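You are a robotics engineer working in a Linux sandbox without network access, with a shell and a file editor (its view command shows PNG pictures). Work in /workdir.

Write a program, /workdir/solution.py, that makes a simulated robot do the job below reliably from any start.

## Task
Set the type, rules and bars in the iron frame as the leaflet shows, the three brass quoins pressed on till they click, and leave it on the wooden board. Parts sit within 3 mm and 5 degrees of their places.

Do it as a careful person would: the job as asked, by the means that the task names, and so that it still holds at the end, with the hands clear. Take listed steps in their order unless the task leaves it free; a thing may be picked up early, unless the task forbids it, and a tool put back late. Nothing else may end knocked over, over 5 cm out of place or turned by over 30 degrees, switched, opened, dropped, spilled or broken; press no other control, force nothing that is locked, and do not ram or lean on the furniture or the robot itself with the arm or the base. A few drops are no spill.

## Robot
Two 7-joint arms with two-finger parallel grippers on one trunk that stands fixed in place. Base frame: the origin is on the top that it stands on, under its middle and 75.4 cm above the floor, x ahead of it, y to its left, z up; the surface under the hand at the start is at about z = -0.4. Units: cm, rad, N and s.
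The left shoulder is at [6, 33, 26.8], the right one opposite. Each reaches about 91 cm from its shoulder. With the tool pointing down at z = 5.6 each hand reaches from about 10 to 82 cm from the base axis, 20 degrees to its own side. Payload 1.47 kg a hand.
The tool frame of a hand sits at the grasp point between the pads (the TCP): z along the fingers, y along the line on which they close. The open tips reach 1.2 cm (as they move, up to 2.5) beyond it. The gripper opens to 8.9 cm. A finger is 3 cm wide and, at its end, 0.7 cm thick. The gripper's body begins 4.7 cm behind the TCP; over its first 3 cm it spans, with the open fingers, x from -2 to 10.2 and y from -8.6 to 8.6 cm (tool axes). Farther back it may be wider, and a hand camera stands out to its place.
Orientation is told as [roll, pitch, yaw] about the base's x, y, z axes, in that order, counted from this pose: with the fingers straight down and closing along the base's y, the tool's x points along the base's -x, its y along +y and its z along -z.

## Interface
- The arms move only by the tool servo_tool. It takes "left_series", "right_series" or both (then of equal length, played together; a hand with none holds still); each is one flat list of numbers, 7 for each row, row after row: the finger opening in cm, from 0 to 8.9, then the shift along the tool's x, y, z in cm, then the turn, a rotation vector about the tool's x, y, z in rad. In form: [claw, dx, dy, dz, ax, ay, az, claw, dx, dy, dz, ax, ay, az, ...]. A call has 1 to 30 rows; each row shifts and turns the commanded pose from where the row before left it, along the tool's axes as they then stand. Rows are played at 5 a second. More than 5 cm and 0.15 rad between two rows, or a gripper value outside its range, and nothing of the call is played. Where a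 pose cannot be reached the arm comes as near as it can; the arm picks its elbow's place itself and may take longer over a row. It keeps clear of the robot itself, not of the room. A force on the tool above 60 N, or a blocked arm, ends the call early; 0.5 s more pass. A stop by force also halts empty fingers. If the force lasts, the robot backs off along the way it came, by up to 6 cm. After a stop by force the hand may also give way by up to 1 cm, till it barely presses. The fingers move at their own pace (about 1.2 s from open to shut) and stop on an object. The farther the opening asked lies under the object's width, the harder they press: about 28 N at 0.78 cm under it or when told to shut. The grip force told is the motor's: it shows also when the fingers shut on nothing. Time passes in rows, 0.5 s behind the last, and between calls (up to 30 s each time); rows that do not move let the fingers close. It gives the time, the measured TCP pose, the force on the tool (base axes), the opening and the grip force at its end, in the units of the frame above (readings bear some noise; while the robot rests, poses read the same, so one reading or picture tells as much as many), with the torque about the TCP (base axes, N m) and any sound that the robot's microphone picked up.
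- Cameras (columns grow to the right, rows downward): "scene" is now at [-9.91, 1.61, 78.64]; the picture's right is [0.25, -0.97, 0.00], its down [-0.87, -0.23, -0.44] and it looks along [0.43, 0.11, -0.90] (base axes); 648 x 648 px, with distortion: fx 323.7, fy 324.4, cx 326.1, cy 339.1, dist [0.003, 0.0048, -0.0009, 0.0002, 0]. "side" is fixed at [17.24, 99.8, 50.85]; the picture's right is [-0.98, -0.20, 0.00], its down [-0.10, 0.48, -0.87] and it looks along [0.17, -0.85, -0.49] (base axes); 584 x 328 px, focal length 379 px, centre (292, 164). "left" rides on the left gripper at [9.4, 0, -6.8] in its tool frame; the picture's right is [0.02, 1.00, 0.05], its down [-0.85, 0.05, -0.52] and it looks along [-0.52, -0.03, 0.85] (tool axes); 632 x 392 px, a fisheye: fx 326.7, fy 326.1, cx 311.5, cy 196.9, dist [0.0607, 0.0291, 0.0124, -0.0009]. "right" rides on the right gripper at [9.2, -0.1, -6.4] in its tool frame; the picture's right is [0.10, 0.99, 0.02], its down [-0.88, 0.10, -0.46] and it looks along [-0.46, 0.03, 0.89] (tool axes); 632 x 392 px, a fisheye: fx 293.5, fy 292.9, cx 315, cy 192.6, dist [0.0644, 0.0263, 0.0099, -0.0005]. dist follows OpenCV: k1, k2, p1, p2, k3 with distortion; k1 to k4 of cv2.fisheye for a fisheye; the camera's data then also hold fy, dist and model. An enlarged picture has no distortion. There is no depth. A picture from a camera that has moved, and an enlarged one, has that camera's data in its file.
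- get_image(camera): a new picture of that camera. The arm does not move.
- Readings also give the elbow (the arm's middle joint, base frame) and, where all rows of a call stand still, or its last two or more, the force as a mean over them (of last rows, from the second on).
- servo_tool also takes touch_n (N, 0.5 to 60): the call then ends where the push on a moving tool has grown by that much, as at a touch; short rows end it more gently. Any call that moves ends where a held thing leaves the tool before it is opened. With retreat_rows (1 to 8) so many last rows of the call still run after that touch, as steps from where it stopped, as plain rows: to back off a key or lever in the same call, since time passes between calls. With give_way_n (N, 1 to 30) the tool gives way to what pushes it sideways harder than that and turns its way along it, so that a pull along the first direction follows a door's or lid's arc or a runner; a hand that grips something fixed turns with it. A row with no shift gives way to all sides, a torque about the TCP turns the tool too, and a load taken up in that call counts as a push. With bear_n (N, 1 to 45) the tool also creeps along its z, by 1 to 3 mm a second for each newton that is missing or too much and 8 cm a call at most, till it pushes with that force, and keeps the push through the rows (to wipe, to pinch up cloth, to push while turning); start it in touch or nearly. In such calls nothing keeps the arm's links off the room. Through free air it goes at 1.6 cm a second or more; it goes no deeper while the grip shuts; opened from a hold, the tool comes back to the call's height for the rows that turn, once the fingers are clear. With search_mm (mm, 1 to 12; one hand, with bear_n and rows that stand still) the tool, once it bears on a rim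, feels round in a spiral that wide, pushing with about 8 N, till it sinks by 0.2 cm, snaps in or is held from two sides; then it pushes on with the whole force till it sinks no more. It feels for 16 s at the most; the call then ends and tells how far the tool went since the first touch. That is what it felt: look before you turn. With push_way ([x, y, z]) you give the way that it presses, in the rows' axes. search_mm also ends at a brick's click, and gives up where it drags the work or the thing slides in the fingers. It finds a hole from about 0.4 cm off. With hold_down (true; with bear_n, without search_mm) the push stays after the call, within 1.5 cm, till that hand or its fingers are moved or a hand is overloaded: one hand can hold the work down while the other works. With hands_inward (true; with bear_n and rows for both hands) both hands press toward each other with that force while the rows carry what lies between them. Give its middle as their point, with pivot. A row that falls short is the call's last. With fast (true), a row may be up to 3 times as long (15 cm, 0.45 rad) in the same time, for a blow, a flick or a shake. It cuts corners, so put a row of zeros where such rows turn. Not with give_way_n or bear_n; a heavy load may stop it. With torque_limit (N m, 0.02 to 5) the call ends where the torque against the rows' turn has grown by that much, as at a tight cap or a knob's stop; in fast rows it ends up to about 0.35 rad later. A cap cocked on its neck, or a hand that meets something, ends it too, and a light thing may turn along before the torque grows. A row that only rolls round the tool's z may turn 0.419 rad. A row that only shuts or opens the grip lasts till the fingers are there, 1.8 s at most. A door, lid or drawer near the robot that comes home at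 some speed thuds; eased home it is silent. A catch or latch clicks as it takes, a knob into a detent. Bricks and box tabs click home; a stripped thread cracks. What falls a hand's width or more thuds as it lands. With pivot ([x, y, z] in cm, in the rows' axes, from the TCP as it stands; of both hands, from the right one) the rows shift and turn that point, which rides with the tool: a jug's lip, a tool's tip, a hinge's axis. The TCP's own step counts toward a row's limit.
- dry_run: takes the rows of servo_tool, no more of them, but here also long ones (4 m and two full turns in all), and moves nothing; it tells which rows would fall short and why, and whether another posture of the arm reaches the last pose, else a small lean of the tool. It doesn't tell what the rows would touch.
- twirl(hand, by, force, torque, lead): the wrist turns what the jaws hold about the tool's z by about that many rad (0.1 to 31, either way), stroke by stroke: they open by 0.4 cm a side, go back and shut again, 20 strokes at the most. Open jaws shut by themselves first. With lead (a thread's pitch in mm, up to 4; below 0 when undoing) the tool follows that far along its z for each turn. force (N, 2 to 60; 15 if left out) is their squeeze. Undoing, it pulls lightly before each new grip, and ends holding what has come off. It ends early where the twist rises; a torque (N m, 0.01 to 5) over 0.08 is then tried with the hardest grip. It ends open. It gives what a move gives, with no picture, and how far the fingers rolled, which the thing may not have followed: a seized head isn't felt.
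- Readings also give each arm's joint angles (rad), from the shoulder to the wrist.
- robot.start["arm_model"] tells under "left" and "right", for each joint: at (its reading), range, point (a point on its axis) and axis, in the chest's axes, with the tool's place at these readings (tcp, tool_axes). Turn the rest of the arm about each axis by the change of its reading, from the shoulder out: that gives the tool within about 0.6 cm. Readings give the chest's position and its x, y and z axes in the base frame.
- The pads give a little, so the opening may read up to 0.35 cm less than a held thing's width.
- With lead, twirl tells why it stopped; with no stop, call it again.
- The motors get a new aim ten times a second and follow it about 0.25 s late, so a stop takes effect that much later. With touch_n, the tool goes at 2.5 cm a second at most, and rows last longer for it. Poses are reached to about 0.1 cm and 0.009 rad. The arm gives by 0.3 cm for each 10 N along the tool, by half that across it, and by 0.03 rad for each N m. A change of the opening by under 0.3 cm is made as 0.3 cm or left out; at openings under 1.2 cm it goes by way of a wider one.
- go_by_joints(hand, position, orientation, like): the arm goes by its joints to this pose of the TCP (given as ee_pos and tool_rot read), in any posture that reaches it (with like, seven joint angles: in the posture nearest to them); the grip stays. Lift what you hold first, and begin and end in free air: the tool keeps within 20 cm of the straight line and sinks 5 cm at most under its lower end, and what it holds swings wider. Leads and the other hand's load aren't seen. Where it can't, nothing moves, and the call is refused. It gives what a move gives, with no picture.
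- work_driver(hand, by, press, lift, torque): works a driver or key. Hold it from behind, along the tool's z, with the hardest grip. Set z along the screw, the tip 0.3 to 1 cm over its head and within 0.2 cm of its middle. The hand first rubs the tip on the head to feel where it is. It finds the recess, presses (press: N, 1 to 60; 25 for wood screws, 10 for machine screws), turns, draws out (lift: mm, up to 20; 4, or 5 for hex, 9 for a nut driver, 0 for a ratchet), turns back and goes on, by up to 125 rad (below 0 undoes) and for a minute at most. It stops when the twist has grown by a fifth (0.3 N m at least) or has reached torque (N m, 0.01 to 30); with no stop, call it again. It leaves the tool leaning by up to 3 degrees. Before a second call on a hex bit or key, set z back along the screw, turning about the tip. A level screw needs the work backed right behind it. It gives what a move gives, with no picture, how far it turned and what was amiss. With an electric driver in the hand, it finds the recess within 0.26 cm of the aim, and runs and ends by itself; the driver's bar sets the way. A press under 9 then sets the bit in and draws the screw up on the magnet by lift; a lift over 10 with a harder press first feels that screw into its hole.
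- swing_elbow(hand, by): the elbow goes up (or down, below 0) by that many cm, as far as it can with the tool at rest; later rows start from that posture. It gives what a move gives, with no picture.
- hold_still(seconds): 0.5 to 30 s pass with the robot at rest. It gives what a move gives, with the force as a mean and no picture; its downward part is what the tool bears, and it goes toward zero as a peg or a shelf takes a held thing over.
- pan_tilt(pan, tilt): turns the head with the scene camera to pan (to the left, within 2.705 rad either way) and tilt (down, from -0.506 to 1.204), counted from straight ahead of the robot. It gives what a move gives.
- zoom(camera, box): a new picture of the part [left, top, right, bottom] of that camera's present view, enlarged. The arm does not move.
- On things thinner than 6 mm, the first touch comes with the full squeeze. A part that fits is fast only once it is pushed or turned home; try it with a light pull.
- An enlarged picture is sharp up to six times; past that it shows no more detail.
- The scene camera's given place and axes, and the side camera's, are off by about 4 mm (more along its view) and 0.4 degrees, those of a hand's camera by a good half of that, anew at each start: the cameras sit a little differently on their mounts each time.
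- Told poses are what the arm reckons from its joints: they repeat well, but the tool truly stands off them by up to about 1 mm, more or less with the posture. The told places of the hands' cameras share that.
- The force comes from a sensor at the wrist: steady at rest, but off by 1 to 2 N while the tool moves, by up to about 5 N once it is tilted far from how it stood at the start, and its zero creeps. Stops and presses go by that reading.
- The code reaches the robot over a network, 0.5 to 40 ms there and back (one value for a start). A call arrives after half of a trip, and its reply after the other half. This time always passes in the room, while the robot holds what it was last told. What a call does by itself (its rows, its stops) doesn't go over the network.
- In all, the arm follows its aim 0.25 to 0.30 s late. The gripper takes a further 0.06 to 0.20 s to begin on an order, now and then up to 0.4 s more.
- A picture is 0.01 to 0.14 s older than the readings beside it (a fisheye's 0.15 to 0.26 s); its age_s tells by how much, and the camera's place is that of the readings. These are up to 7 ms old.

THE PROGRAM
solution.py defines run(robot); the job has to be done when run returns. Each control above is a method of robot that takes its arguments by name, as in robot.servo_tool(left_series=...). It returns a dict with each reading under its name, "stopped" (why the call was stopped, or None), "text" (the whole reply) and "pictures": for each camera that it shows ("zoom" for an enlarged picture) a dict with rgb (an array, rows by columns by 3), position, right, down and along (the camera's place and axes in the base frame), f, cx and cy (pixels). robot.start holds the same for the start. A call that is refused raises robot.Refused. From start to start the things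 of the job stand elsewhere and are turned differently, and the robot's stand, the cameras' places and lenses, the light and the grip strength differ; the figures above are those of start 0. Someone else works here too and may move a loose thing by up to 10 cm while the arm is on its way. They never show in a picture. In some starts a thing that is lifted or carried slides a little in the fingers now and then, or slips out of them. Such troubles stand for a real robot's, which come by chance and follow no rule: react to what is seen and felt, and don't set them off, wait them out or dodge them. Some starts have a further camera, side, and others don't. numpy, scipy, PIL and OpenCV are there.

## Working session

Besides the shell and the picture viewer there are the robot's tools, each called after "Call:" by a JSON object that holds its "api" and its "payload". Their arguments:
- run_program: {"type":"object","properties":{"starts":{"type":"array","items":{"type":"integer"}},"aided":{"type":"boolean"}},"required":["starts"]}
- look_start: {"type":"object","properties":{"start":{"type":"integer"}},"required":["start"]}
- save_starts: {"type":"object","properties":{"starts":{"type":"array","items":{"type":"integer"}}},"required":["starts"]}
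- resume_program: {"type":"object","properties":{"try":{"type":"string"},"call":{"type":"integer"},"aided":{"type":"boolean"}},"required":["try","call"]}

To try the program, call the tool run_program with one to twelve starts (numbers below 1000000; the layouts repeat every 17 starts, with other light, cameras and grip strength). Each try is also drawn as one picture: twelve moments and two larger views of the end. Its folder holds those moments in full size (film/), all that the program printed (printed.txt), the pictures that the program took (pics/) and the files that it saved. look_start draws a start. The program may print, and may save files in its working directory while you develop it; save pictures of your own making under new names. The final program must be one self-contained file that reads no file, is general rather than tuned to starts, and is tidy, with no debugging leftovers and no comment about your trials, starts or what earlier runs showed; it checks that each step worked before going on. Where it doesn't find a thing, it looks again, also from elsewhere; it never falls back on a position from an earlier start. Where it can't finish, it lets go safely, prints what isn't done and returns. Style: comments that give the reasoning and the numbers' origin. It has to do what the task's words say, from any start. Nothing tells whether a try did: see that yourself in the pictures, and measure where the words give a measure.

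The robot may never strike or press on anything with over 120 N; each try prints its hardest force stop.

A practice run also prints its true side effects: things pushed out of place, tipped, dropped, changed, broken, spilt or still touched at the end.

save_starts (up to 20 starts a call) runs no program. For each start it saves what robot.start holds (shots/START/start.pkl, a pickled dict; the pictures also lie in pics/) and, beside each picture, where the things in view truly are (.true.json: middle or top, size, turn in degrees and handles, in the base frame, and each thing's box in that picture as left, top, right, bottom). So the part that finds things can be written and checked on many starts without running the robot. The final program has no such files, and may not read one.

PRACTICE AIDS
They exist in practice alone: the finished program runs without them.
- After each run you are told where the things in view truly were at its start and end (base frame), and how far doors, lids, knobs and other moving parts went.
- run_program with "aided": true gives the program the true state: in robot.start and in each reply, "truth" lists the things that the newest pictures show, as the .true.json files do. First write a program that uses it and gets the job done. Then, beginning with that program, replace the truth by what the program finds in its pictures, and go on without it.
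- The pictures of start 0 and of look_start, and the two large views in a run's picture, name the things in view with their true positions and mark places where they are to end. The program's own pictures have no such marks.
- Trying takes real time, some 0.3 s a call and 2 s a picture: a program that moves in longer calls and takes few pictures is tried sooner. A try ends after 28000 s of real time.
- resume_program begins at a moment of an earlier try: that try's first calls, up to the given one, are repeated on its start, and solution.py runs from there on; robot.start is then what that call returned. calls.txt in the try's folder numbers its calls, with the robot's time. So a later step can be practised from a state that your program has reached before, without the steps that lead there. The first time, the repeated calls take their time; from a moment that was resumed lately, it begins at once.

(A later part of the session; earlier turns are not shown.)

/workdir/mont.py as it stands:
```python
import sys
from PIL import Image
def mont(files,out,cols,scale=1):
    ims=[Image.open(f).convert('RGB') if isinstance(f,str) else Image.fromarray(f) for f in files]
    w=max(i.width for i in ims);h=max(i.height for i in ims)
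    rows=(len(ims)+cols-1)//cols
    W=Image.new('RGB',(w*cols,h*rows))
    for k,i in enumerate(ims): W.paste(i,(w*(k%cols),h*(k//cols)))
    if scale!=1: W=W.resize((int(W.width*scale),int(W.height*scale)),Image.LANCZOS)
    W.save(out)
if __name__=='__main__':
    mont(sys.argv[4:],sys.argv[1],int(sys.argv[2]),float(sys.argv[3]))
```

```bash
cd /workdir; cat > truths.py <<'EOF'
import json,os,numpy as np
def truth(s):
    T={}
    for c in ['scene','left','right','side']:
        f=f'shots/{s}/pics/000_{c}.true.json'
        if os.path.exists(f):
            for t in json.load(open(f))['things']:
                T[(t['name'],tuple(t.get('centre',t.get('top'))))]=t
    return [T[k] for k in sorted(T)]
if __name__=='__main__':
    S=sorted((int(s) for s in os.listdir('shots')),key=lambda s:(s%17,s))
    sizes=set()
    for s in S:
        T=truth(s); fr=T[0]; b=[t for t in T if 'top' in t][0]
        for t in T: sizes.add((t['name'],tuple(t['size']),t.get('tilt')))
        off=[(t['name'][-2:],t['centre'][:2],t['yaw'],round(float(np.hypot(t['centre'][0]-6,t['centre'][1]-33)),1)) for t in T if 'centre' in t and t['foot_top_z'][0]<fr['foot_top_z'][0]-.3]
        print(s%17,s,len(T),fr['centre'],fr['yaw'],os.path.exists(f'shots/{s}/pics/000_side.png'),off)
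    for x in sorted(sizes,key=str):print(x)
EOF
python3 truths.py
```

```text
0 0 16 [30.3, 12.7, 1.5] -98.0 True [(' u', [12.0, 41.9], -104.0, 10.7)]
0 17 16 [30.3, 12.7, 1.5] -98.0 True [(' u', [12.0, 41.9], -104.0, 10.7)]
0 34 16 [30.3, 12.7, 1.5] -98.0 True [(' u', [12.0, 41.9], -104.0, 10.7)]
0 51 16 [30.3, 12.7, 1.5] -98.0 True [(' u', [12.0, 41.9], -104.0, 10.7)]
1 1 16 [27.2, -17.5, 0.9] -91.0 True [(' e', [3.0, 17.1], -134.0, 16.2), (' u', [11.1, 9.3], 12.0, 24.2)]
1 18 16 [27.2, -17.5, 0.9] -91.0 True [(' e', [3.0, 17.1], -134.0, 16.2), (' u', [11.1, 9.3], 12.0, 24.2)]
1 35 16 [27.2, -17.5, 0.9] -91.0 True [(' e', [3.0, 17.1], -134.0, 16.2), (' u', [11.1, 9.3], 12.0, 24.2)]
2 2 16 [30.7, -6.3, 1.8] -77.0 True [('nt', [5.7, 10.1], -86.0, 22.9)]
2 19 16 [30.7, -6.3, 1.8] -77.0 True [('nt', [5.7, 10.1], -86.0, 22.9)]
2 77777 16 [30.7, -6.3, 1.8] -77.0 True [('nt', [5.7, 10.1], -86.0, 22.9)]
3 3 16 [27.5, 2.7, 1.8] -86.0 True []
4 4 16 [27.6, -9.5, 1.7] -88.0 True []
5 5 16 [27.6, -7.7, 1.4] -89.0 True []
5 99999 16 [27.6, -7.7, 1.4] -89.0 True []
6 6 16 [25.7, 10.7, 1.6] -105.0 True [(' e', [14.4, 42.6], 0.0, 12.8)]
6 23 16 [25.7, 10.7, 1.6] -105.0 True [(' e', [14.4, 42.6], 0.0, 12.8)]
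7 7 16 [28.5, 4.7, 1.2] -91.0 True []
8 8 16 [25.6, 11.4, 1.7] -104.0 True [(' e', [13.8, 42.5], 158.0, 12.3)]
8 25 16 [25.6, 11.4, 1.7] -104.0 True [(' e', [13.8, 42.5], 158.0, 12.3)]
9 9 16 [27.1, 2.2, 1.3] -91.0 True []
10 10 16 [30.5, 4.6, 0.9] -80.0 True []
10 400003 16 [30.5, 4.6, 0.9] -80.0 True []
11 11 16 [27.0, -1.8, 1.2] -93.0 True []
12 12 16 [28.8, -4.5, 1.7] -89.0 True [(' e', [3.2, 22.0], 150.0, 11.4)]
12 29 16 [28.8, -4.5, 1.7] -89.0 True [(' e', [3.2, 22.0], 150.0, 11.4)]
12 2001 16 [28.8, -4.5, 1.7] -89.0 True [(' e', [3.2, 22.0], 150.0, 11.4)]
12 88888 16 [28.8, -4.5, 1.7] -89.0 True [(' e', [3.2, 22.0], 150.0, 11.4)]
13 13 16 [28.0, -0.6, 0.9] -91.0 True [('nt', [9.8, 22.0], -179.0, 11.6)]
13 30 16 [28.0, -0.6, 0.9] -91.0 True [('nt', [9.8, 22.0], -179.0, 11.6)]
14 14 16 [29.8, -1.7, 1.2] -83.0 True []
14 1000 16 [29.8, -1.7, 1.2] -83.0 True []
14 30002 16 [29.8, -1.7, 1.2] -83.0 True []
15 15 16 [30.0, -6.3, 1.5] -93.0 True [(' e', [8.9, 20.3], -120.0, 13.0)]
15 32 16 [30.0, -6.3, 1.5] -93.0 True [(' e', [8.9, 20.3], -120.0, 13.0)]
16 16 16 [26.4, 9.2, 1.5] -105.0 True []
16 33 16 [26.4, 9.2, 1.5] -105.0 True []
16 55555 16 [26.4, 9.2, 1.5] -105.0 True []
('iron frame', (22.2, 16.9, 2.0), 0)
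('star ornament', (2.1, 4.2, 2.3), 0)
('wood letter d', (3.1, 4.2, 2.3), 0)
('wood letter e', (2.5, 4.2, 2.3), 0)
('wood letter i', (1.4, 4.2, 2.3), 0)
('wood letter n', (3.3, 4.2, 2.3), 0)
('wood letter o', (3.2, 4.2, 2.3), 0)
('wood letter p', (2.8, 4.2, 2.3), 0)
('wood letter s', (2.6, 4.2, 2.3), 0)
('wood letter t', (2.8, 4.2, 2.3), 0)
('wood letter u', (3.0, 4.2, 2.3), 0)
('wooden board', (82.0, 30.0), None)
('wooden rule', (16.0, 0.8, 2.3), 0)
```

```bash
cd /workdir; cat > dev0.py <<'EOF'
import numpy as np, json, pickle
from PIL import Image
from scipy.spatial.transform import Rotation as Rot
R0=np.diag([-1.,1,-1])
def Rz(a): return Rot.from_euler('z',a).as_matrix()
def down(deg): return Rz(np.radians(deg))@R0
class D:
    def __init__(s,robot):
        s.robot=robot; s.r=robot.start; s.claw={h:min(8.9,s.r[h+'_grip_width']) for h in('left','right')}
    def pose(s,h):
        return np.array(s.r[h+'_ee_pos']), Rot.from_euler('xyz',s.r[h+'_tool_rot']).as_matrix()@R0
    def rows(s,p,R,p1,R1,claw,step=4.5):
        rv=Rot.from_matrix(R.T@R1).as_rotvec()
        n=max(1,int(np.ceil(np.linalg.norm(p1-p)/step)),int(np.ceil(np.linalg.norm(rv)/0.14)))
        out=[]
        for i in range(n):
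            Ri=R@Rot.from_rotvec(rv*i/n).as_matrix()
            out+= [claw,*(Ri.T@(p1-p)/n),*(rv/n)]
        return [float(x) for x in out]
    def go(s,h,p1=None,R1=None,claw=None,step=4.5,**k):
        p,R=s.pose(h)
        if claw is not None: s.claw[h]=claw
        rw=s.rows(p,R,p if p1 is None else np.array(p1,float),R if R1 is None else R1,s.claw[h],step)
        for i in range(0,len(rw),210):
            s.r=s.robot.servo_tool(**{h+'_series':rw[i:i+210]},**k)
            if s.r['stopped']: break
        s.show(h,p1)
        return s.r
    def show(s,h,p1=None):
        r=s.r
        extra=[l for l in r['text'].split('\n') if not l.startswith(('left_','right_','chest','head','clock'))]
        print(r['clock'],h,None if p1 is None else np.round(p1,2),r[h+'_ee_pos'],r[h+'_tool_rot'],'F',r[h+'_wrist_force'],'w',r[h+'_grip_width'],r[h+'_gripper_force'],extra)
    def zoomat(s,cam,P,half):
        c=s.robot.start['pictures'][cam] if cam in('side','scene') else s.robot.get_image(camera=cam)['pictures'][cam]
        u,v=proj(c,P); H,W=c['rgb'].shape[:2]
        return s.robot.zoom(camera=cam,box=[u-half,v-half*H/W,u+half,v+half*H/W])
def proj(c,P):
    d=np.array(P)-c['position']; z=d@c['along']; x=d@c['right']/z; y=d@c['down']/z
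    if c.get('model')=='fisheye':
        r=np.hypot(x,y); t=np.arctan(r); k=c['dist']; sc=t*(1+k[0]*t**2+k[1]*t**4+k[2]*t**6+k[3]*t**8)/np.maximum(r,1e-9); x=x*sc;y=y*sc
    return c['cx']+c['f']*x, c['cy']+c.get('fy',c['f'])*y
EOF
cat dev0.py > solution.py; cat >> solution.py <<'EOF'
def run(robot):
    d=D(robot); r=robot.start
    fr=[t for t in r['truth'] if t['name']=='iron frame'][0]
    a=np.radians(fr['yaw']); ex=np.array([np.cos(a),np.sin(a),0]); ey=np.array([-np.sin(a),np.cos(a),0]); C=np.array(fr['centre']); C[2]=0.2
    Y=fr['yaw']+90; up=np.array([0,0,1.])
    # gripper portraits by the side camera
    sc=r['pictures']['side']; print(sc['position'],sc['along'])
    d.go('right',[35,-35,25])
    P=sc['position']+sc['along']*50
    Rs=np.array([-sc['along'],-sc['right'],sc['down']]).T; print(np.linalg.det(Rs))
    Rs=Rot.from_matrix(Rs).as_matrix()
    d.go('left',P,Rs@Rz(np.pi))
    for w in (8.9,4.2,0.0):
        d.go('left',claw=w); d.zoomat('side',P-sc['down']*4,110)
    d.zoomat('side',P,50)
    d.go('left',P,Rs@Rz(np.pi/2))
    d.zoomat('side',P-sc['down']*6,140); d.zoomat('side',P,50)
    d.go('left',[35,45,25],down(0),8.9)
    d.go('right',C+up*15+ey*3,down(Y)); robot.get_image(camera='right')
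    z=robot.zoom(camera='right',box=[0,0,632,392]); print(z['text'])
    z=robot.zoom(camera='right',box=[116,0,516,248]); print(z['text'])
    for w in (8.9,7,5,4,3,2,1,0):
        d.go('right',C+up*4,claw=w); d.go('right')
        d.go('right',C,step=0.2,touch_n=3)
    d.go('right',C+up*5); robot.get_image(camera='right')
EOF
```

```text
(no output)
```

Call:
{"api": "run_program", "payload": {"starts": [14], "aided": true}}

```text
start 14: the program ran to its end; ended at 54 s after 43 calls; force stops 0; side effects: none; picture: runs/004_start14/film.png
truly, at the start (base frame, cm): iron frame middle [29.8, -1.7, 1.2], turned -83.0 degrees; wooden board top [31.7, -1.4, -0.7], turned -83.0 degrees; wooden rule middle [45.0, -22.0, 1.3], turned 107.0 degrees; star ornament middle [28.3, 21.9, 1.3], turned -74.0 degrees; wood letter n middle [34.5, 34.5, 1.3], turned 116.0 degrees; wood letter e middle [19.0, 25.6, 1.3], turned 85.0 degrees; wood letter p middle [20.8, 31.0, 1.3], turned -24.0 degrees; wood letter o middle [43.5, 3.9, 1.3], turned -140.0 degrees; star ornament middle [22.9, 19.5, 1.3], turned 65.0 degrees; wooden rule middle [40.1, -23.5, 1.3], turned 90.0 degrees; wood letter o middle [35.0, 26.5, 1.3], turned 71.0 degrees; wood letter i middle [21.8, 13.5, 1.3], turned -83.0 degrees; wood letter d middle [39.1, 13.7, 1.3], turned 144.0 degrees; wood letter u middle [26.0, 33.4, 1.3], turned -152.0 degrees; wood letter t middle [28.7, 27.9, 1.3], turned 11.0 degrees; wood letter s middle [37.3, 19.8, 1.3], turned -33.0 degrees
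truly, at the end (base frame, cm): iron frame middle [29.8, -1.7, 1.2], turned -83.0 degrees; wooden board top [31.7, -1.4, -0.7], turned -83.0 degrees; wooden rule middle [45.0, -22.0, 1.3], turned 107.0 degrees; star ornament middle [28.3, 21.9, 1.3], turned -74.0 degrees; wood letter n middle [34.5, 34.5, 1.3], turned 116.0 degrees; wood letter e middle [19.0, 25.6, 1.3], turned 85.0 degrees; wood letter p middle [20.8, 31.0, 1.3], turned -24.0 degrees; wood letter o middle [43.5, 3.9, 1.3], turned -140.0 degrees; star ornament middle [22.9, 19.5, 1.3], turned 65.0 degrees; wooden rule middle [40.1, -23.5, 1.3], turned 90.0 degrees; wood letter o middle [35.0, 26.5, 1.3], turned 71.0 degrees; wood letter i middle [21.8, 13.5, 1.3], turned -83.0 degrees; wood letter d middle [39.1, 13.7, 1.3], turned 144.0 degrees; wood letter u middle [26.0, 33.4, 1.3], turned -152.0 degrees; wood letter t middle [28.7, 27.9, 1.3], turned 11.0 degrees; wood letter s middle [37.3, 19.8, 1.3], turned -33.0 degrees
a turn about the tool's z of: [6.109, -0.698]"]
41.4 right [29.8 -1.7  0.2] [29.81, -1.66, 3.13] [0.0, 0.002, 0.12] F [0.1, 0.2, 0.8] w 3.01 0.3 ["right joints allow a turn about the tool's z of: [6.109, -0.698]", "stopped in row 8 (right hand): the force on the tool changed by as much as was asked; the commanded pose now lies on the row's line, as far along as the tool got"]
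42.6 right [29.8 -1.7  4.2] [29.77, -1.82, 4.2] [0.0, 0.002, 0.12] F [0.2, 0.1, -0.2] w 1.99 0.0 ["right joints allow a turn about the tool's z of: [6.109, -0.698]"]
43.4 right None [29.76, -1.82, 4.19] [0.0, 0.002, 0.12] F [0.2, 0.2, -0.2] w 1.99 0.0 ["right joints allow a turn about the tool's z of: [6.109, -0.698]"]
45.3 right [29.8 -1.7  0.2] [29.76, -1.72, 3.2] [0.0, 0.002, 0.12] F [-0.2, 0.1, 0.5] w 1.99 0.1 ["right joints allow a turn about the tool's z of: [6.109, -0.698]", "stopped in row 7 (right hand): the force on the tool changed by as much as was asked; the commanded pose now lies on the row's line, as far along as the tool got"]
46.6 right [29.8 -1.7  4.2] [29.78, -1.71, 4.16] [0.0, 0.002, 0.12] F [0.0, 0.1, 0.0] w 1.01 0.0 ["right joints allow a turn about the tool's z of: [6.109, -0.698]"]
47.3 right None [29.79, -1.71, 4.15] [0.0, 0.002, 0.12] F [-0.1, 0.2, -0.1] w 1.01 0.1 ["right joints allow a turn about the tool's z of: [6.109, -0.698]"]
49.2 right [29.8 -1.7  0.2] [29.8, -1.7, 3.15] [0.0, 0.002, 0.12] F [-0.1, 0.0, 0.6] w 1.01 0.1 ["right joints allow a turn about the tool's z of: [6.109, -0.698]", "stopped in row 7 (right hand): the force on the tool changed by as much as was asked; the commanded pose now lies on the row's line, as far along as the tool got"]
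50.5 right [29.8 -1.7  4.2] [29.79, -1.71, 4.19] [0.0, 0.002, 0.12] F [0.3, 0.0, 0.1] w 0.0 21.9 ["right joints allow a turn about the tool's z of: [6.109, -0.698]"]
51.2 right None [29.78, -1.72, 4.18] [0.0, 0.002, 0.12] F [0.3, 0.1, 0.1] w 0.0 22.5 ["right joints allow a turn about the tool's z of: [6.109, -0.698]"]
53.2 right [29.8 -1.7  0.2] [29.79, -1.75, 3.08] [0.0, 0.002, 0.12] F [0.0, -0.2, 0.5] w 0.0 22.2 ["right joints allow a turn about the tool's z of: [6.109, -0.698]", "stopped in row 8 (right hand): the force on the tool changed by as much as was asked; the commanded pose now lies on the row's line, as far along as the tool got"]
54.0 right [29.8 -1.7  5.2] [29.86, -1.68, 5.2] [0.0, 0.002, 0.12] F [0.1, 0.1, 0.1] w 0.0 21.9 ["right joints allow a turn about the tool's z of: [5.411, -0.698]"]
```

```bash
cd /workdir; R=runs/004_start14; sed 's/joints allow a turn about the tool.s z of//; s/: the force on the tool changed.*//' $R/printed.txt | cut -c1-220 | grep -v None; ls $R/pics | grep png | tr '\n' ' '; python3 mont.py v/a.png 3 1 $(ls $R/pics/*zoom.png | head -6);  python3 mont.py v/b.png 2 1 $(ls $R/pics/*zoom.png | tail -2) $(ls $R/pics/*right.png | tail -2); tail -n2 $(ls $R/pics/*zoom.json | tail -2)  $(ls $R/pics/*right.json | tail -2)
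```

```text
[57.64 79.3  51.68] [-0.3486 -0.8039 -0.4819]
2.6 right [ 35 -35  25] [35.05, -35.01, 25.09] [0.0, 0.0, 0.0] F [0.1, 0.0, 0.0] w 8.89 0.2 ["right : [6.283, -1.222]"]
1.0000360159900001
4.9 left [40.21 39.1  27.58] [40.16, 39.1, 27.57] [0.003, -0.503, 1.161] F [-0.1, 0.3, 0.5] w 8.89 0.1 ["left : [1.745, -6.109]"]
11.7 left [40.21 39.1  27.58] [40.2, 39.09, 27.53] [-0.498, 0.004, 2.739] F [-0.3, 0.3, 0.1] w 0.0 22.9 ["left : [3.316, -4.538]"]
16.2 left [35 45 25] [34.98, 45.06, 25.03] [0.002, -0.002, -0.007] F [-0.3, 0.0, 0.4] w 8.86 0.0 ["left : [0.873, -6.283]"]
18.5 right [32.78 -1.33 15.2 ] [32.75, -1.28, 15.18] [0.0, 0.003, 0.122] F [-0.2, -0.1, 0.0] w 8.89 0.0 ["right : [5.411, -0.698]"]
0.66 times; it has an f, cx and cy of its own
1.26 times; it has an f, cx and cy of its own
19.7 right [29.8 -1.7  4.2] [29.92, -1.74, 4.18] [0.002, 0.003, 0.12] F [0.2, -0.2, 0.0] w 8.89 0.1 ["right : [6.109, -0.698]"]
24.4 right [29.8 -1.7  0.2] [29.82, -1.77, 1.9] [0.002, 0.002, 0.12] F [0.1, -0.2, 0.4] w 8.89 0.0 ["right : [6.109, -0.698]", "stopped in row 13 (right hand)
25.6 right [29.8 -1.7  4.2] [29.78, -1.72, 4.19] [0.002, 0.002, 0.12] F [0.1, 0.0, 0.1] w 7.0 0.2 ["right : [6.109, -0.698]"]
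29.0 right [29.8 -1.7  0.2] [29.82, -1.62, 2.52] [0.0, 0.002, 0.12] F [-0.3, 0.2, 0.6] w 7.0 0.0 ["right : [6.109, -0.698]", "stopped in row 11 (right hand)
30.2 right [29.8 -1.7  4.2] [29.81, -1.73, 4.25] [0.002, 0.002, 0.12] F [0.1, -0.1, -0.2] w 5.0 0.1 ["right : [6.109, -0.698]"]
33.2 right [29.8 -1.7  0.2] [29.78, -1.73, 2.95] [0.0, 0.002, 0.12] F [0.0, 0.2, 0.7] w 5.0 0.3 ["right : [6.109, -0.698]", "stopped in row 9 (right hand)
34.5 right [29.8 -1.7  4.2] [29.78, -1.72, 4.2] [0.0, 0.002, 0.12] F [-0.1, 0.1, -0.1] w 3.99 0.1 ["right : [6.109, -0.698]"]
37.3 right [29.8 -1.7  0.2] [29.8, -1.67, 3.07] [0.0, 0.002, 0.12] F [-0.1, 0.2, 0.7] w 3.99 0.1 ["right : [6.109, -0.698]", "stopped in row 8 (right hand)
38.6 right [29.8 -1.7  4.2] [29.77, -1.72, 4.17] [0.0, 0.002, 0.12] F [0.1, 0.2, 0.1] w 3.01 0.0 ["right : [6.109, -0.698]"]
41.4 right [29.8 -1.7  0.2] [29.81, -1.66, 3.13] [0.0, 0.002, 0.12] F [0.1, 0.2, 0.8] w 3.01 0.3 ["right : [6.109, -0.698]", "stopped in row 8 (right hand)
42.6 right [29.8 -1.7  4.2] [29.77, -1.82, 4.2] [0.0, 0.002, 0.12] F [0.2, 0.1, -0.2] w 1.99 0.0 ["right : [6.109, -0.698]"]
45.3 right [29.8 -1.7  0.2] [29.76, -1.72, 3.2] [0.0, 0.002, 0.12] F [-0.2, 0.1, 0.5] w 1.99 0.1 ["right : [6.109, -0.698]", "stopped in row 7 (right hand)
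46.6 right [29.8 -1.7  4.2] [29.78, -1.71, 4.16] [0.0, 0.002, 0.12] F [0.0, 0.1, 0.0] w 1.01 0.0 ["right : [6.109, -0.698]"]
49.2 right [29.8 -1.7  0.2] [29.8, -1.7, 3.15] [0.0, 0.002, 0.12] F [-0.1, 0.0, 0.6] w 1.01 0.1 ["right : [6.109, -0.698]", "stopped in row 7 (right hand)
50.5 right [29.8 -1.7  4.2] [29.79, -1.71, 4.19] [0.0, 0.002, 0.12] F [0.3, 0.0, 0.1] w 0.0 21.9 ["right : [6.109, -0.698]"]
53.2 right [29.8 -1.7  0.2] [29.79, -1.75, 3.08] [0.0, 0.002, 0.12] F [0.0, -0.2, 0.5] w 0.0 22.2 ["right : [6.109, -0.698]", "stopped in row 8 (right hand)
54.0 right [29.8 -1.7  5.2] [29.86, -1.68, 5.2] [0.0, 0.002, 0.12] F [0.1, 0.1, 0.1] w 0.0 21.9 ["right : [5.411, -0.698]"]
000_left.png 000_right.png 000_scene.png 000_side.png 005_zoom.png 007_zoom.png 009_zoom.png 010_zoom.png 013_zoom.png 014_zoom.png 018_right.png 019_zoom.png 020_zoom.png 051_right.png ==> runs/004_start14/pics/019_zoom.json <==
{"position": [24.07, -2.54, 21.96], "right": [-0.0651, 0.9977, -0.0207], "down": [0.8205, 0.0654, 0.568], "along": [0.568, 0.02, -0.8228], "f": 216.7, "cx": 312.0, "cy": 314.6, "age_s": 0.242}
==> runs/004_start14/pics/020_zoom.json <==
{"position": [24.08, -2.54, 21.96], "right": [-0.0651, 0.9977, -0.0206], "down": [0.8204, 0.0653, 0.568], "along": [0.5681, 0.02, -0.8228], "f": 410.4, "cx": 311.2, "cy": 432.7, "age_s": 0.218}
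==> runs/004_start14/pics/018_right.json <==
{"position": [24.07, -2.53, 21.96], "right": [-0.0652, 0.9977, -0.0208], "down": [0.8205, 0.0655, 0.568], "along": [0.568, 0.0199, -0.8228], "f": 326.4, "cx": 313.6, "cy": 195.0, "fy": 325.8, "dist": [0.0301, 0.0394, 0.0116, -0.001], "model": "fisheye", "age_s": 0.232}
==> runs/004_start14/pics/051_right.json <==
{"position": [21.2, -2.92, 11.94], "right": [-0.0642, 0.9978, -0.0209], "down": [0.8196, 0.0647, 0.5693], "along": [0.5694, 0.0194, -0.8218], "f": 326.4, "cx": 313.6, "cy": 195.0, "fy": 325.8, "dist": [0.0301, 0.0394, 0.0116, -0.001], "model": "fisheye", "age_s": 0.216}
```

View /workdir/v/a.png

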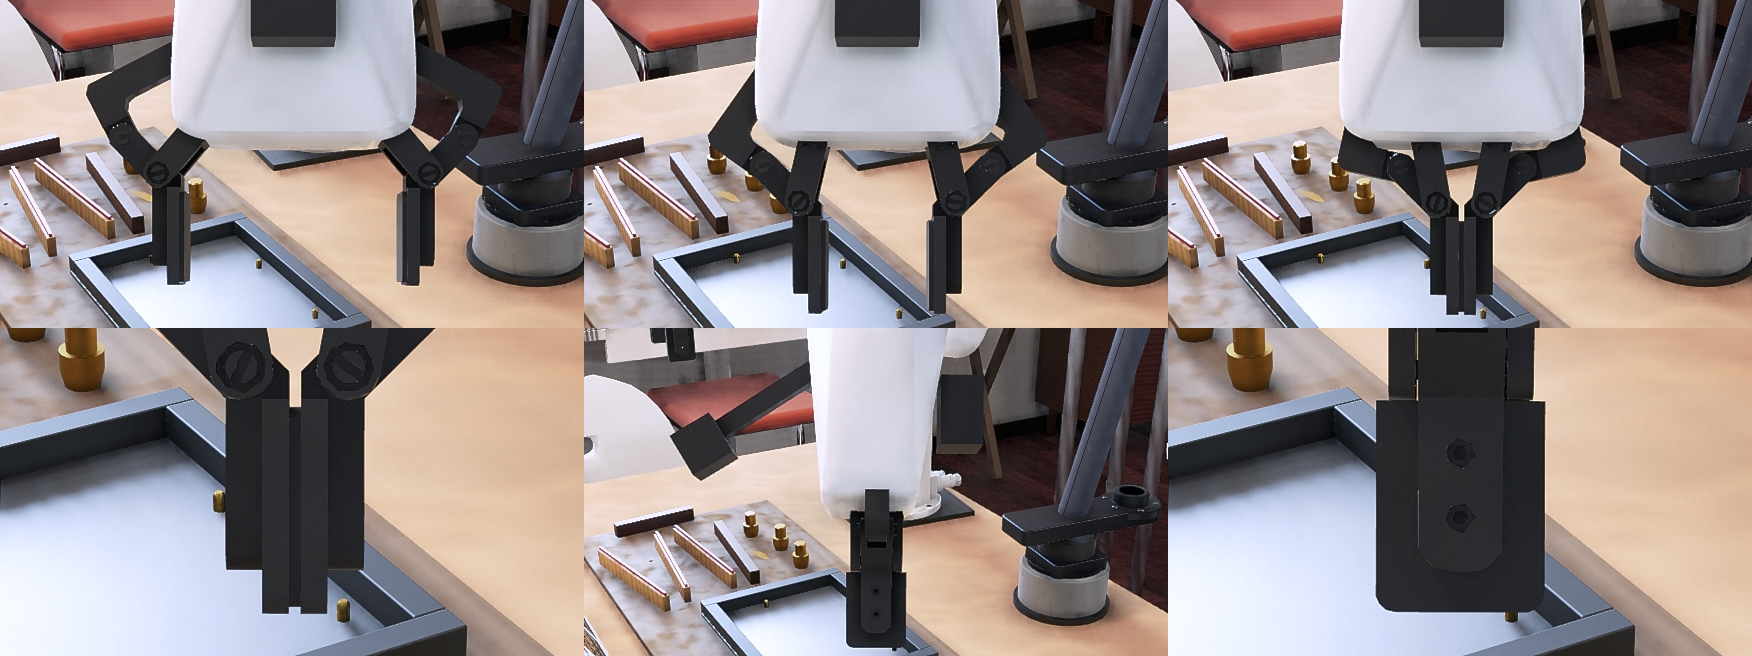

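View /workdir/v/b.png

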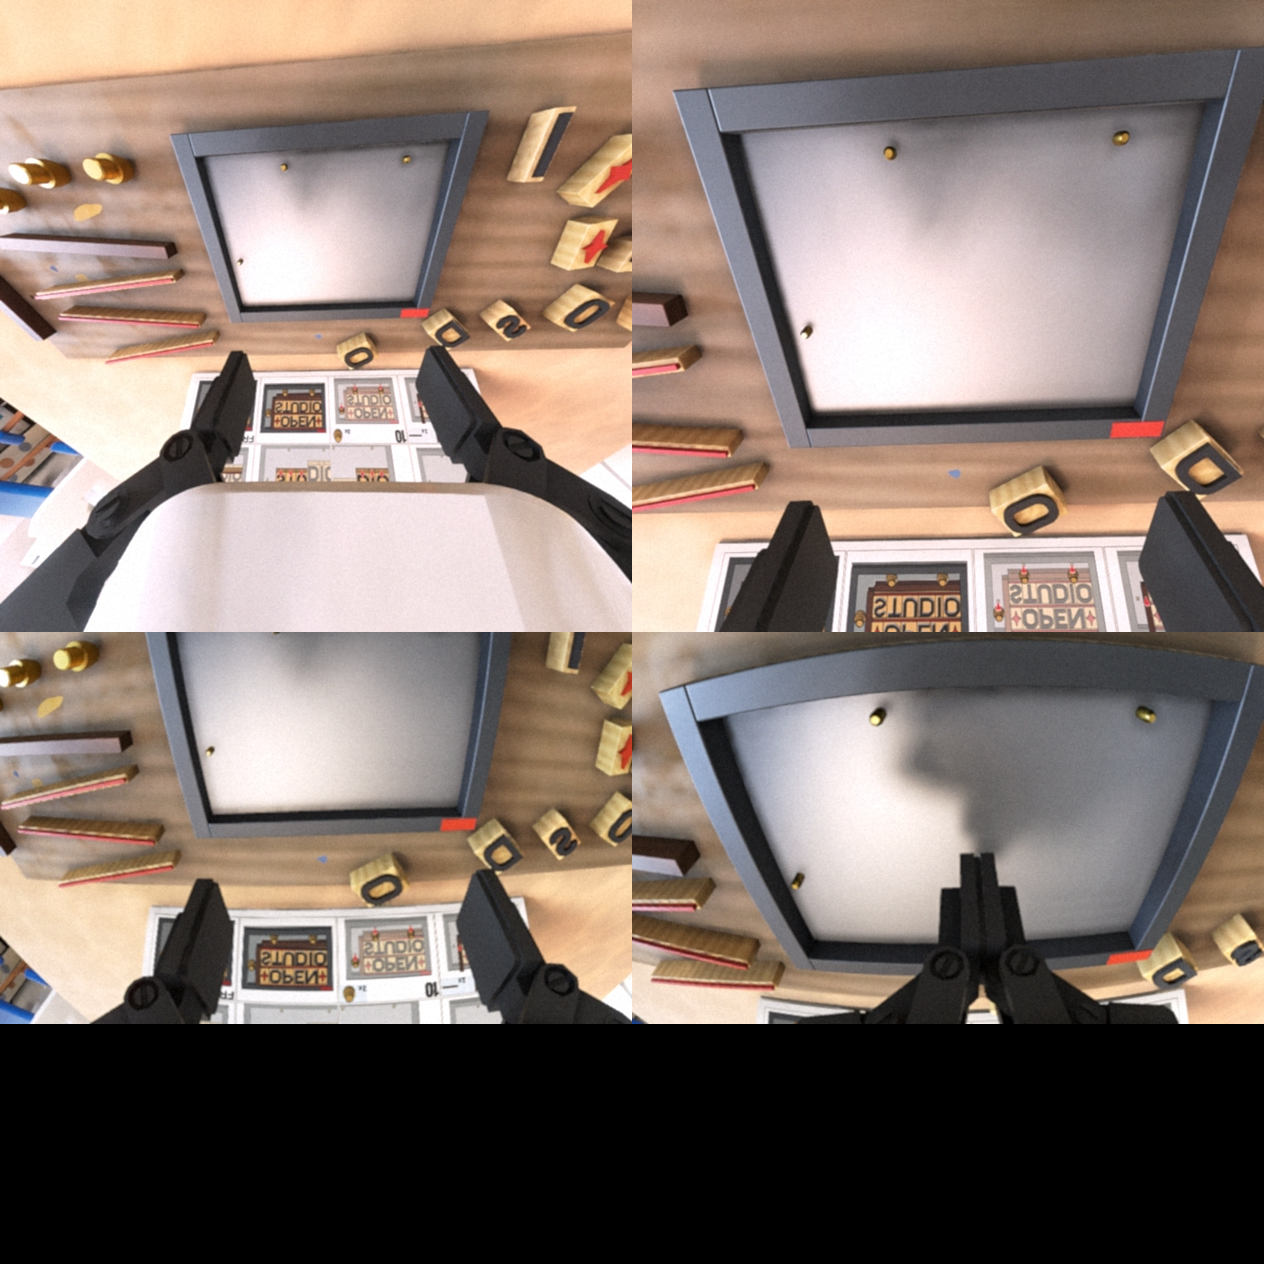

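```bash
cd /workdir; sed -i "s/^import numpy as np, json, pickle/import numpy as np, json, pickle, builtins, time\ndef print(*a):\n    with open('log.txt','a') as f: builtins.print(*a,file=f)/" dev0.py
cat dev0.py > solution.py; cat >> solution.py <<'EOF'
def run(robot):
    d=D(robot); r=robot.start; T=r['truth']
    fr=[t for t in T if t['name']=='iron frame'][0]
    a=np.radians(fr['yaw']); ex=np.array([np.cos(a),np.sin(a),0]); ey=np.array([-np.sin(a),np.cos(a),0]); C=np.array(fr['centre']); C[2]=fr['foot_top_z'][0]
    Y=fr['yaw']+90; up=np.array([0,0,1.]); out=[]
    def snap(h,tag,P=None,half=None):
        d.go(h)
        c=robot.get_image(camera=h)['pictures'][h] if P is None else None
        if P is not None:
            p0=np.array(r[h+'_ee_pos']); R_0=Rot.from_euler('xyz',r[h+'_tool_rot']).as_matrix()@R0; p,R=d.pose(h); c=dict(r['pictures'][h]); M=R@R_0.T
            c['position']=p+M@(c['position']-p0)
            for k in('right','down','along'): c[k]=M@c[k]
            u,v=proj(c,P)
            c=robot.zoom(camera=h,box=[u-half,max(0,v-half),u+half,v+half])['pictures']['zoom']
        out.append((tag,h,d.pose(h),c))
    d.go('right',[35,-35,25])
    d.go('left',C+up*14,down(Y+20))
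    for k,z in ((0,14),(0,7),(90,13),(180,8),(180,16),(270,13)):
        R=down(Y+k); d.go('left',C+up*z+R[:,0]*(0 if k%180==0 else 3),R); snap('left','frame')
    for k in (180,90): d.go('left',C+up*12,down(Y+k))
    seen=set()
    for t in T:
        if ('letter' in t['name'] or 'star' in t['name']) and t['name'] not in seen:
            seen.add(t['name']); P=np.array(t['centre'])+up
            R=down(90)@Rot.from_euler('y',0.55).as_matrix()
            d.go('left',P+up*22-R@[9.4,0,-6.8],R); snap('left',t,P,55)
    d.go('left',[30,45,25],down(60))
    for k,P in enumerate([C+ex*20-ey*6,C+ex*22+ey*4,C+ex*33+ey*6]):
        for yaw in (-45,-135):
            R=down(yaw); d.go('right',P+up*14+R[:,0]*4,R); snap('right','parts',P,150)
    R=down(-20); P=C+ex*11+ey*23+up*5; d.go('right',P+up*18+R[:,0]*9,R); snap('right','leaf',P,90)
    pickle.dump(out,open('views.pkl','wb'))
    d.go('right',[30,-30,15],down(-40))
    for i in range(4):
        P=np.array([30.+i*3,-20-i*2,10+i])
        for j in range(3): d.go('right',P,down(-40))
    d.go('left',[28,48,15],down(90))
    p,R=d.pose('left')
    for P,az in (([12,41.9,3],76),([12,41.9,3],-14),([3.2,22,3],-120),([3,17.1,3],-134),([5.7,10.1,3],-86)):
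        for tilt,cam in ((0,1),(25,1),(25,-1),(45,-1)):
            R1=down(az+(180 if cam>0 else 0))@Rot.from_euler('y',-cam*np.radians(tilt)).as_matrix()
            t0=time.time()
            rv=Rot.from_matrix(R.T@R1).as_rotvec(); P1=np.array(P)-R1[:,2]*8
            x=robot.dry_run(left_series=[5.,*map(float,R.T@(P1-p)),*map(float,rv),5.,0,0,8,0,0,0])
            print(P,az,tilt,cam,np.round(R1[:,2],2),round(time.time()-t0,2),{k:v for k,v in x.items() if k!='truth'})
EOF
```

```text
(no output)
```

Call:
{"api": "run_program", "payload": {"starts": [3], "aided": true}}

```text
start 3: the program ran to its end; ended at 93 s after 108 calls; force stops 0; side effects: none; picture: runs/005_start3/film.png
truly, at the start (base frame, cm): iron frame middle [27.5, 2.7, 1.8], turned -86.0 degrees; wooden board top [29.5, 2.9, 0.0], turned -86.0 degrees; wooden rule middle [38.8, -19.7, 2.0], turned 104.0 degrees; star ornament middle [28.2, 26.6, 2.0], turned -49.0 degrees; wood letter n middle [35.7, 38.0, 2.0], turned -96.0 degrees; wood letter e middle [35.5, 25.5, 2.0], turned 47.0 degrees; wood letter p middle [41.4, 14.7, 2.0], turned 95.0 degrees; wood letter o middle [17.8, 35.6, 2.0], turned 21.0 degrees; star ornament middle [20.0, 26.2, 2.0], turned -96.0 degrees; wooden rule middle [35.4, -20.1, 2.0], turned 99.0 degrees; wood letter o middle [35.9, 19.3, 2.0], turned 6.0 degrees; wood letter i middle [20.1, 18.3, 2.0], turned -86.0 degrees; wood letter d middle [28.0, 18.8, 2.0], turned -86.0 degrees; wood letter u middle [32.4, 31.4, 2.0], turned -169.0 degrees; wood letter t middle [19.3, 30.7, 2.0], turned 101.0 degrees; wood letter s middle [42.2, 6.3, 2.0], turned 76.0 degrees
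truly, at the end (base frame, cm): iron frame middle [27.5, 2.7, 1.8], turned -86.0 degrees; wooden board top [29.5, 2.9, 0.0], turned -86.0 degrees; wooden rule middle [38.8, -19.7, 2.0], turned 104.0 degrees; star ornament middle [28.2, 26.6, 2.0], turned -49.0 degrees; wood letter n middle [35.7, 38.0, 2.0], turned -96.0 degrees; wood letter e middle [35.5, 25.5, 2.0], turned 47.0 degrees; wood letter p middle [41.4, 14.7, 2.0], turned 95.0 degrees; wood letter o middle [17.8, 35.6, 2.0], turned 21.0 degrees; star ornament middle [20.0, 26.2, 2.0], turned -96.0 degrees; wooden rule middle [35.4, -20.1, 2.0], turned 99.0 degrees; wood letter o middle [35.9, 19.3, 2.0], turned 6.0 degrees; wood letter i middle [20.1, 18.3, 2.0], turned -86.0 degrees; wood letter d middle [28.0, 18.8, 2.0], turned -86.0 degrees; wood letter u middle [32.4, 31.4, 2.0], turned -169.0 degrees; wood letter t middle [19.3, 30.7, 2.0], turned 101.0 degrees; wood letter s middle [42.2, 6.3, 2.0], turned 76.0 degrees
```

```bash
cd /workdir; R=runs/005_start3; ls $R; sed 's/joints allow a turn about the tool.s z of//; s/: the force on the tool changed.*//; s/ F \[.*w 8.[0-9]* [0-9.]*//' $R/log.txt | grep -v 't None' | cut -c1-420 | sed -n '1,12p;30,200p'; python3 -c "
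import pickle,mont
V=pickle.load(open('$R/views.pkl','rb'))
mont.mont([v[3]['rgb'] for v in V[6:16]],'v/a.png',5,0.55)
mont.mont([v[3]['rgb'] for v in V[16:18]+V[19:]],'v/b.png',3,1)
"
```

```text
calls.txt
film
film.png
log.txt
pics
printed.txt
solution.py
views.pkl
2.6 right [ 35 -35  25] [35.03, -35.0, 24.99] [-0.003, 0.002, 0.002] ["right : [6.283, -1.222]"]
4.5 left [27.5  2.7 14.8] [27.47, 2.66, 14.79] [0.001, -0.004, 0.42] ["left : [1.396, -5.585]"]
5.7 left [27.5  2.7 14.8] [27.54, 2.69, 14.79] [0.002, 0.003, 0.07] ["left : [1.047, -5.934]"]
7.4 left [27.5  2.7  7.8] [27.49, 2.72, 7.86] [-0.002, 0.005, 0.072] ["left : [0.873, -5.061]"]
11.1 left [27.71 -0.29 13.8 ] [27.72, -0.38, 13.9] [-0.005, 0.0, 1.641] ["left : [2.443, -3.665]"]
14.9 left [27.5  2.7  8.8] [27.51, 2.71, 8.83] [0.002, -0.002, -3.075] ["left : [4.014, -2.094]"]
16.6 left [27.5  2.7 16.8] [27.53, 2.68, 16.74] [0.004, 0.0, -3.073] ["left : [4.189, -2.793]"]
20.4 left [27.29  5.69 13.8 ] [27.31, 5.67, 13.75] [0.0, 0.004, -1.497] ["left : [5.76, -1.222]"]
24.1 left [27.5  2.7 12.8] [27.51, 2.69, 12.74] [-0.006, 0.005, -3.072] ["left : [4.189, -2.094]"]
27.1 left [27.5  2.7 12.8] [27.48, 2.74, 12.86] [0.0, 0.002, 1.641] ["left : [2.618, -3.665]"]
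29.2 left [28.2  31.06 14.29] [28.14, 30.98, 14.24] [0.002, 0.555, 1.573] ["left : [2.094, -6.109]"]
31.5 left [35.7  42.46 14.29] [35.74, 42.58, 14.24] [0.005, 0.551, 1.575] ["left : [1.92, -5.411]"]
82.6 right [ 30. -20.  10.] [29.97, -20.02, 9.99] [-0.004, 0.004, -0.703] ["right : [5.76, -1.92]"]
83.4 right [ 30. -20.  10.] [30.09, -20.04, 9.99] [0.005, -0.002, -0.695] ["right : [5.76, -1.92]"]
84.2 right [ 30. -20.  10.] [29.99, -20.01, 9.99] [-0.002, 0.004, -0.703] ["right : [5.76, -1.92]"]
84.9 right [ 33. -22.  11.] [33.03, -22.04, 11.11] [-0.002, -0.007, -0.694] ["right : [5.934, -1.745]"]
85.7 right [ 33. -22.  11.] [32.99, -21.96, 10.97] [0.0, 0.002, -0.7] ["right : [5.934, -1.745]"]
86.5 right [ 33. -22.  11.] [32.99, -21.96, 10.97] [0.0, 0.002, -0.7] ["right : [5.934, -1.745]"]
87.2 right [ 36. -24.  12.] [35.99, -24.07, 12.02] [0.0, 0.003, -0.7] ["right : [5.934, -1.745]"]
88.0 right [ 36. -24.  12.] [35.98, -23.93, 12.01] [0.0, 0.002, -0.698] ["right : [5.934, -1.745]"]
88.8 right [ 36. -24.  12.] [35.98, -23.94, 12.0] [0.002, -0.004, -0.697] ["right : [5.934, -1.745]"]
89.5 right [ 39. -26.  13.] [38.99, -26.1, 12.96] [0.0, -0.002, -0.697] ["right : [6.109, -1.571]"]
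90.3 right [ 39. -26.  13.] [38.99, -25.89, 13.08] [0.0, -0.004, -0.697] ["right : [6.109, -1.571]"]
91.1 right [ 39. -26.  13.] [39.04, -25.99, 12.98] [-0.005, 0.003, -0.697] ["right : [6.109, -1.571]"]
92.6 left [28 48 15] [27.94, 47.99, 14.91] [0.002, 0.005, 1.567] ["left : [1.92, -6.283]"]
[12, 41.9, 3] 76 0 1 [ 0.  0. -1.] 0.35 {'stopped': None, 'text': 'left hand would fall short: row 1, 2 (row 1: joint 2, 4 at its end (1 is at the shoulder); short by 2.2 cm and 0.349 rad; no clear posture reaches the last pose from here; it does with the tool turned by [-0.262, 0.07, 0.0] rad about the base axes)', 'left hand would fall short': 'row 1, 2 (row 1: joint 2, 4 at its end (1 is at the shoulder); short by
[12, 41.9, 3] 76 25 1 [-0.1  -0.41 -0.91] 0.09 {'stopped': None, 'text': 'every row is in reach', 'every row is in reach': '', 'pictures': {}}
[12, 41.9, 3] 76 25 -1 [-0.1  -0.41 -0.91] 0.19 {'stopped': None, 'text': "left hand would fall short: row 2 (row 2: the arm would meet the robot's body; short by 5.6 cm and 0.0 rad; no clear posture reaches the last pose from here; it does with the tool turned by [-0.262, 0.07, 0.0] rad about the base axes)", 'left hand would fall short': "row 2 (row 2: the arm would meet the robot's body; short by 5.6 cm and 0.0 ra
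[12, 41.9, 3] 76 45 -1 [-0.17 -0.69 -0.71] 0.06 {'stopped': None, 'text': 'every row is in reach', 'every row is in reach': '', 'pictures': {}}
[12, 41.9, 3] -14 0 1 [ 0.  0. -1.] 0.21 {'stopped': None, 'text': "left hand would fall short: row 1, 2 (row 1: the arm would meet the robot's body; short by 5.7 cm and 0.436 rad; no clear posture reaches the last pose from here)", 'left hand would fall short': "row 1, 2 (row 1: the arm would meet the robot's body; short by 5.7 cm and 0.436 rad; no clear posture reaches the last pose from here)", 'pictures': {}}
[12, 41.9, 3] -14 25 1 [-0.41  0.1  -0.91] 0.23 {'stopped': None, 'text': "left hand would fall short: row 2 (row 2: the arm would meet the robot's body; short by 8.1 cm and 0.017 rad; no clear posture reaches the last pose from here)", 'left hand would fall short': "row 2 (row 2: the arm would meet the robot's body; short by 8.1 cm and 0.017 rad; no clear posture reaches the last pose from here)", 'pictures': {}}
[12, 41.9, 3] -14 25 -1 [-0.41  0.1  -0.91] 0.34 {'stopped': None, 'text': "left hand would fall short: row 2 (row 2: the arm would meet the robot's body; short by 8.1 cm and 0.017 rad; no clear posture reaches the last pose from here)", 'left hand would fall short': "row 2 (row 2: the arm would meet the robot's body; short by 8.1 cm and 0.017 rad; no clear posture reaches the last pose from here)", 'pictures': {}}
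[12, 41.9, 3] -14 45 -1 [-0.69  0.17 -0.71] 0.33 {'stopped': None, 'text': "left hand would fall short: row 2 (row 2: the arm would meet the robot's body; short by 6.9 cm and 0.0 rad; no clear posture reaches the last pose from here)", 'left hand would fall short': "row 2 (row 2: the arm would meet the robot's body; short by 6.9 cm and 0.0 rad; no clear posture reaches the last pose from here)", 'pictures': {}}
[3.2, 22, 3] -120 0 1 [ 0.  0. -1.] 0.29 {'stopped': None, 'text': "left hand would fall short: row 1, 2 (row 1: the arm would meet the robot's body; short by 21.6 cm and 0.314 rad; no clear posture reaches the last pose from here; it does with the tool turned by [0.122, 0.227, 0.0] rad about the base axes)", 'left hand would fall short': "row 1, 2 (row 1: the arm would meet the robot's body; short by 21.6 cm and 0.3
[3.2, 22, 3] -120 25 1 [ 0.21  0.37 -0.91] 0.17 {'stopped': None, 'text': "left hand would fall short: row 1, 2 (row 1: the arm would meet the robot's body; short by 25.9 cm and 0.436 rad; another posture of the arm reaches the last pose)", 'left hand would fall short': "row 1, 2 (row 1: the arm would meet the robot's body; short by 25.9 cm and 0.436 rad; another posture of the arm reaches the last pose)", 'pictures'
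[3.2, 22, 3] -120 25 -1 [ 0.21  0.37 -0.91] 0.22 {'stopped': None, 'text': "left hand would fall short: row 1, 2 (row 1: the arm would meet the robot's body; short by 28.5 cm and 1.902 rad; no clear posture reaches the last pose from here; it does with the tool turned by [0.244, 0.052, 0.07] rad about the base axes)", 'left hand would fall short': "row 1, 2 (row 1: the arm would meet the robot's body; short by 28.5 c
[3.2, 22, 3] -120 45 -1 [ 0.35  0.61 -0.71] 0.19 {'stopped': None, 'text': 'left hand would fall short: row 1, 2 (row 1: joint 2, 4 at its end (1 is at the shoulder); short by 32.5 cm and 2.059 rad; another posture of the arm reaches the last pose)', 'left hand would fall short': 'row 1, 2 (row 1: joint 2, 4 at its end (1 is at the shoulder); short by 32.5 cm and 2.059 rad; another posture of the arm reaches the last
[3, 17.1, 3] -134 0 1 [ 0.  0. -1.] 0.19 {'stopped': None, 'text': "left hand would fall short: row 1, 2 (row 1: the arm would meet the robot's body; short by 24.8 cm and 0.471 rad; another posture of the arm reaches the last pose)", 'left hand would fall short': "row 1, 2 (row 1: the arm would meet the robot's body; short by 24.8 cm and 0.471 rad; another posture of the arm reaches the last pose)", 'pictures': {}}
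[3, 17.1, 3] -134 25 1 [ 0.29  0.3  -0.91] 0.17 {'stopped': None, 'text': "left hand would fall short: row 1, 2 (row 1: the arm would meet the robot's body; short by 29.3 cm and 0.611 rad; another posture of the arm reaches the last pose)", 'left hand would fall short': "row 1, 2 (row 1: the arm would meet the robot's body; short by 29.3 cm and 0.611 rad; another posture of the arm reaches the last pose)", 'pictures'
[3, 17.1, 3] -134 25 -1 [ 0.29  0.3  -0.91] 0.21 {'stopped': None, 'text': "left hand would fall short: row 1, 2 (row 1: the arm would meet the robot's body; short by 32.3 cm and 1.78 rad; another posture of the arm reaches the last pose)", 'left hand would fall short': "row 1, 2 (row 1: the arm would meet the robot's body; short by 32.3 cm and 1.78 rad; another posture of the arm reaches the last pose)", 'pictures':
[3, 17.1, 3] -134 45 -1 [ 0.49  0.51 -0.71] 0.17 {'stopped': None, 'text': 'left hand would fall short: row 1, 2 (row 1: joint 2, 4 at its end (1 is at the shoulder); short by 35.4 cm and 1.885 rad; another posture of the arm reaches the last pose)', 'left hand would fall short': 'row 1, 2 (row 1: joint 2, 4 at its end (1 is at the shoulder); short by 35.4 cm and 1.885 rad; another posture of the arm reaches the last
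[5.7, 10.1, 3] -86 0 1 [ 0.  0. -1.] 0.23 {'stopped': None, 'text': "left hand would fall short: row 1, 2 (row 1: the arm would meet the robot's body; short by 30.3 cm and 0.052 rad; another posture of the arm reaches the last pose)", 'left hand would fall short': "row 1, 2 (row 1: the arm would meet the robot's body; short by 30.3 cm and 0.052 rad; another posture of the arm reaches the last pose)", 'pictures': {}}
[5.7, 10.1, 3] -86 25 1 [-0.03  0.42 -0.91] 0.24 {'stopped': None, 'text': "left hand would fall short: row 1, 2 (row 1: the arm would meet the robot's body; short by 32.9 cm and 0.314 rad; another posture of the arm reaches the last pose)", 'left hand would fall short': "row 1, 2 (row 1: the arm would meet the robot's body; short by 32.9 cm and 0.314 rad; another posture of the arm reaches the last pose)", 'pictures
[5.7, 10.1, 3] -86 25 -1 [-0.03  0.42 -0.91] 0.07 {'stopped': None, 'text': 'every row is in reach', 'every row is in reach': '', 'pictures': {}}
[5.7, 10.1, 3] -86 45 -1 [-0.05  0.71 -0.71] 0.38 {'stopped': None, 'text': "left hand would fall short: row 1, 2 (row 1: the arm would meet the robot's body; short by 4.4 cm and 0.262 rad; no clear posture reaches the last pose from here; it does with the tool turned by [-0.262, -0.017, 0.0] rad about the base axes)", 'left hand would fall short': "row 1, 2 (row 1: the arm would meet the robot's body; short by 4.4 c
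```

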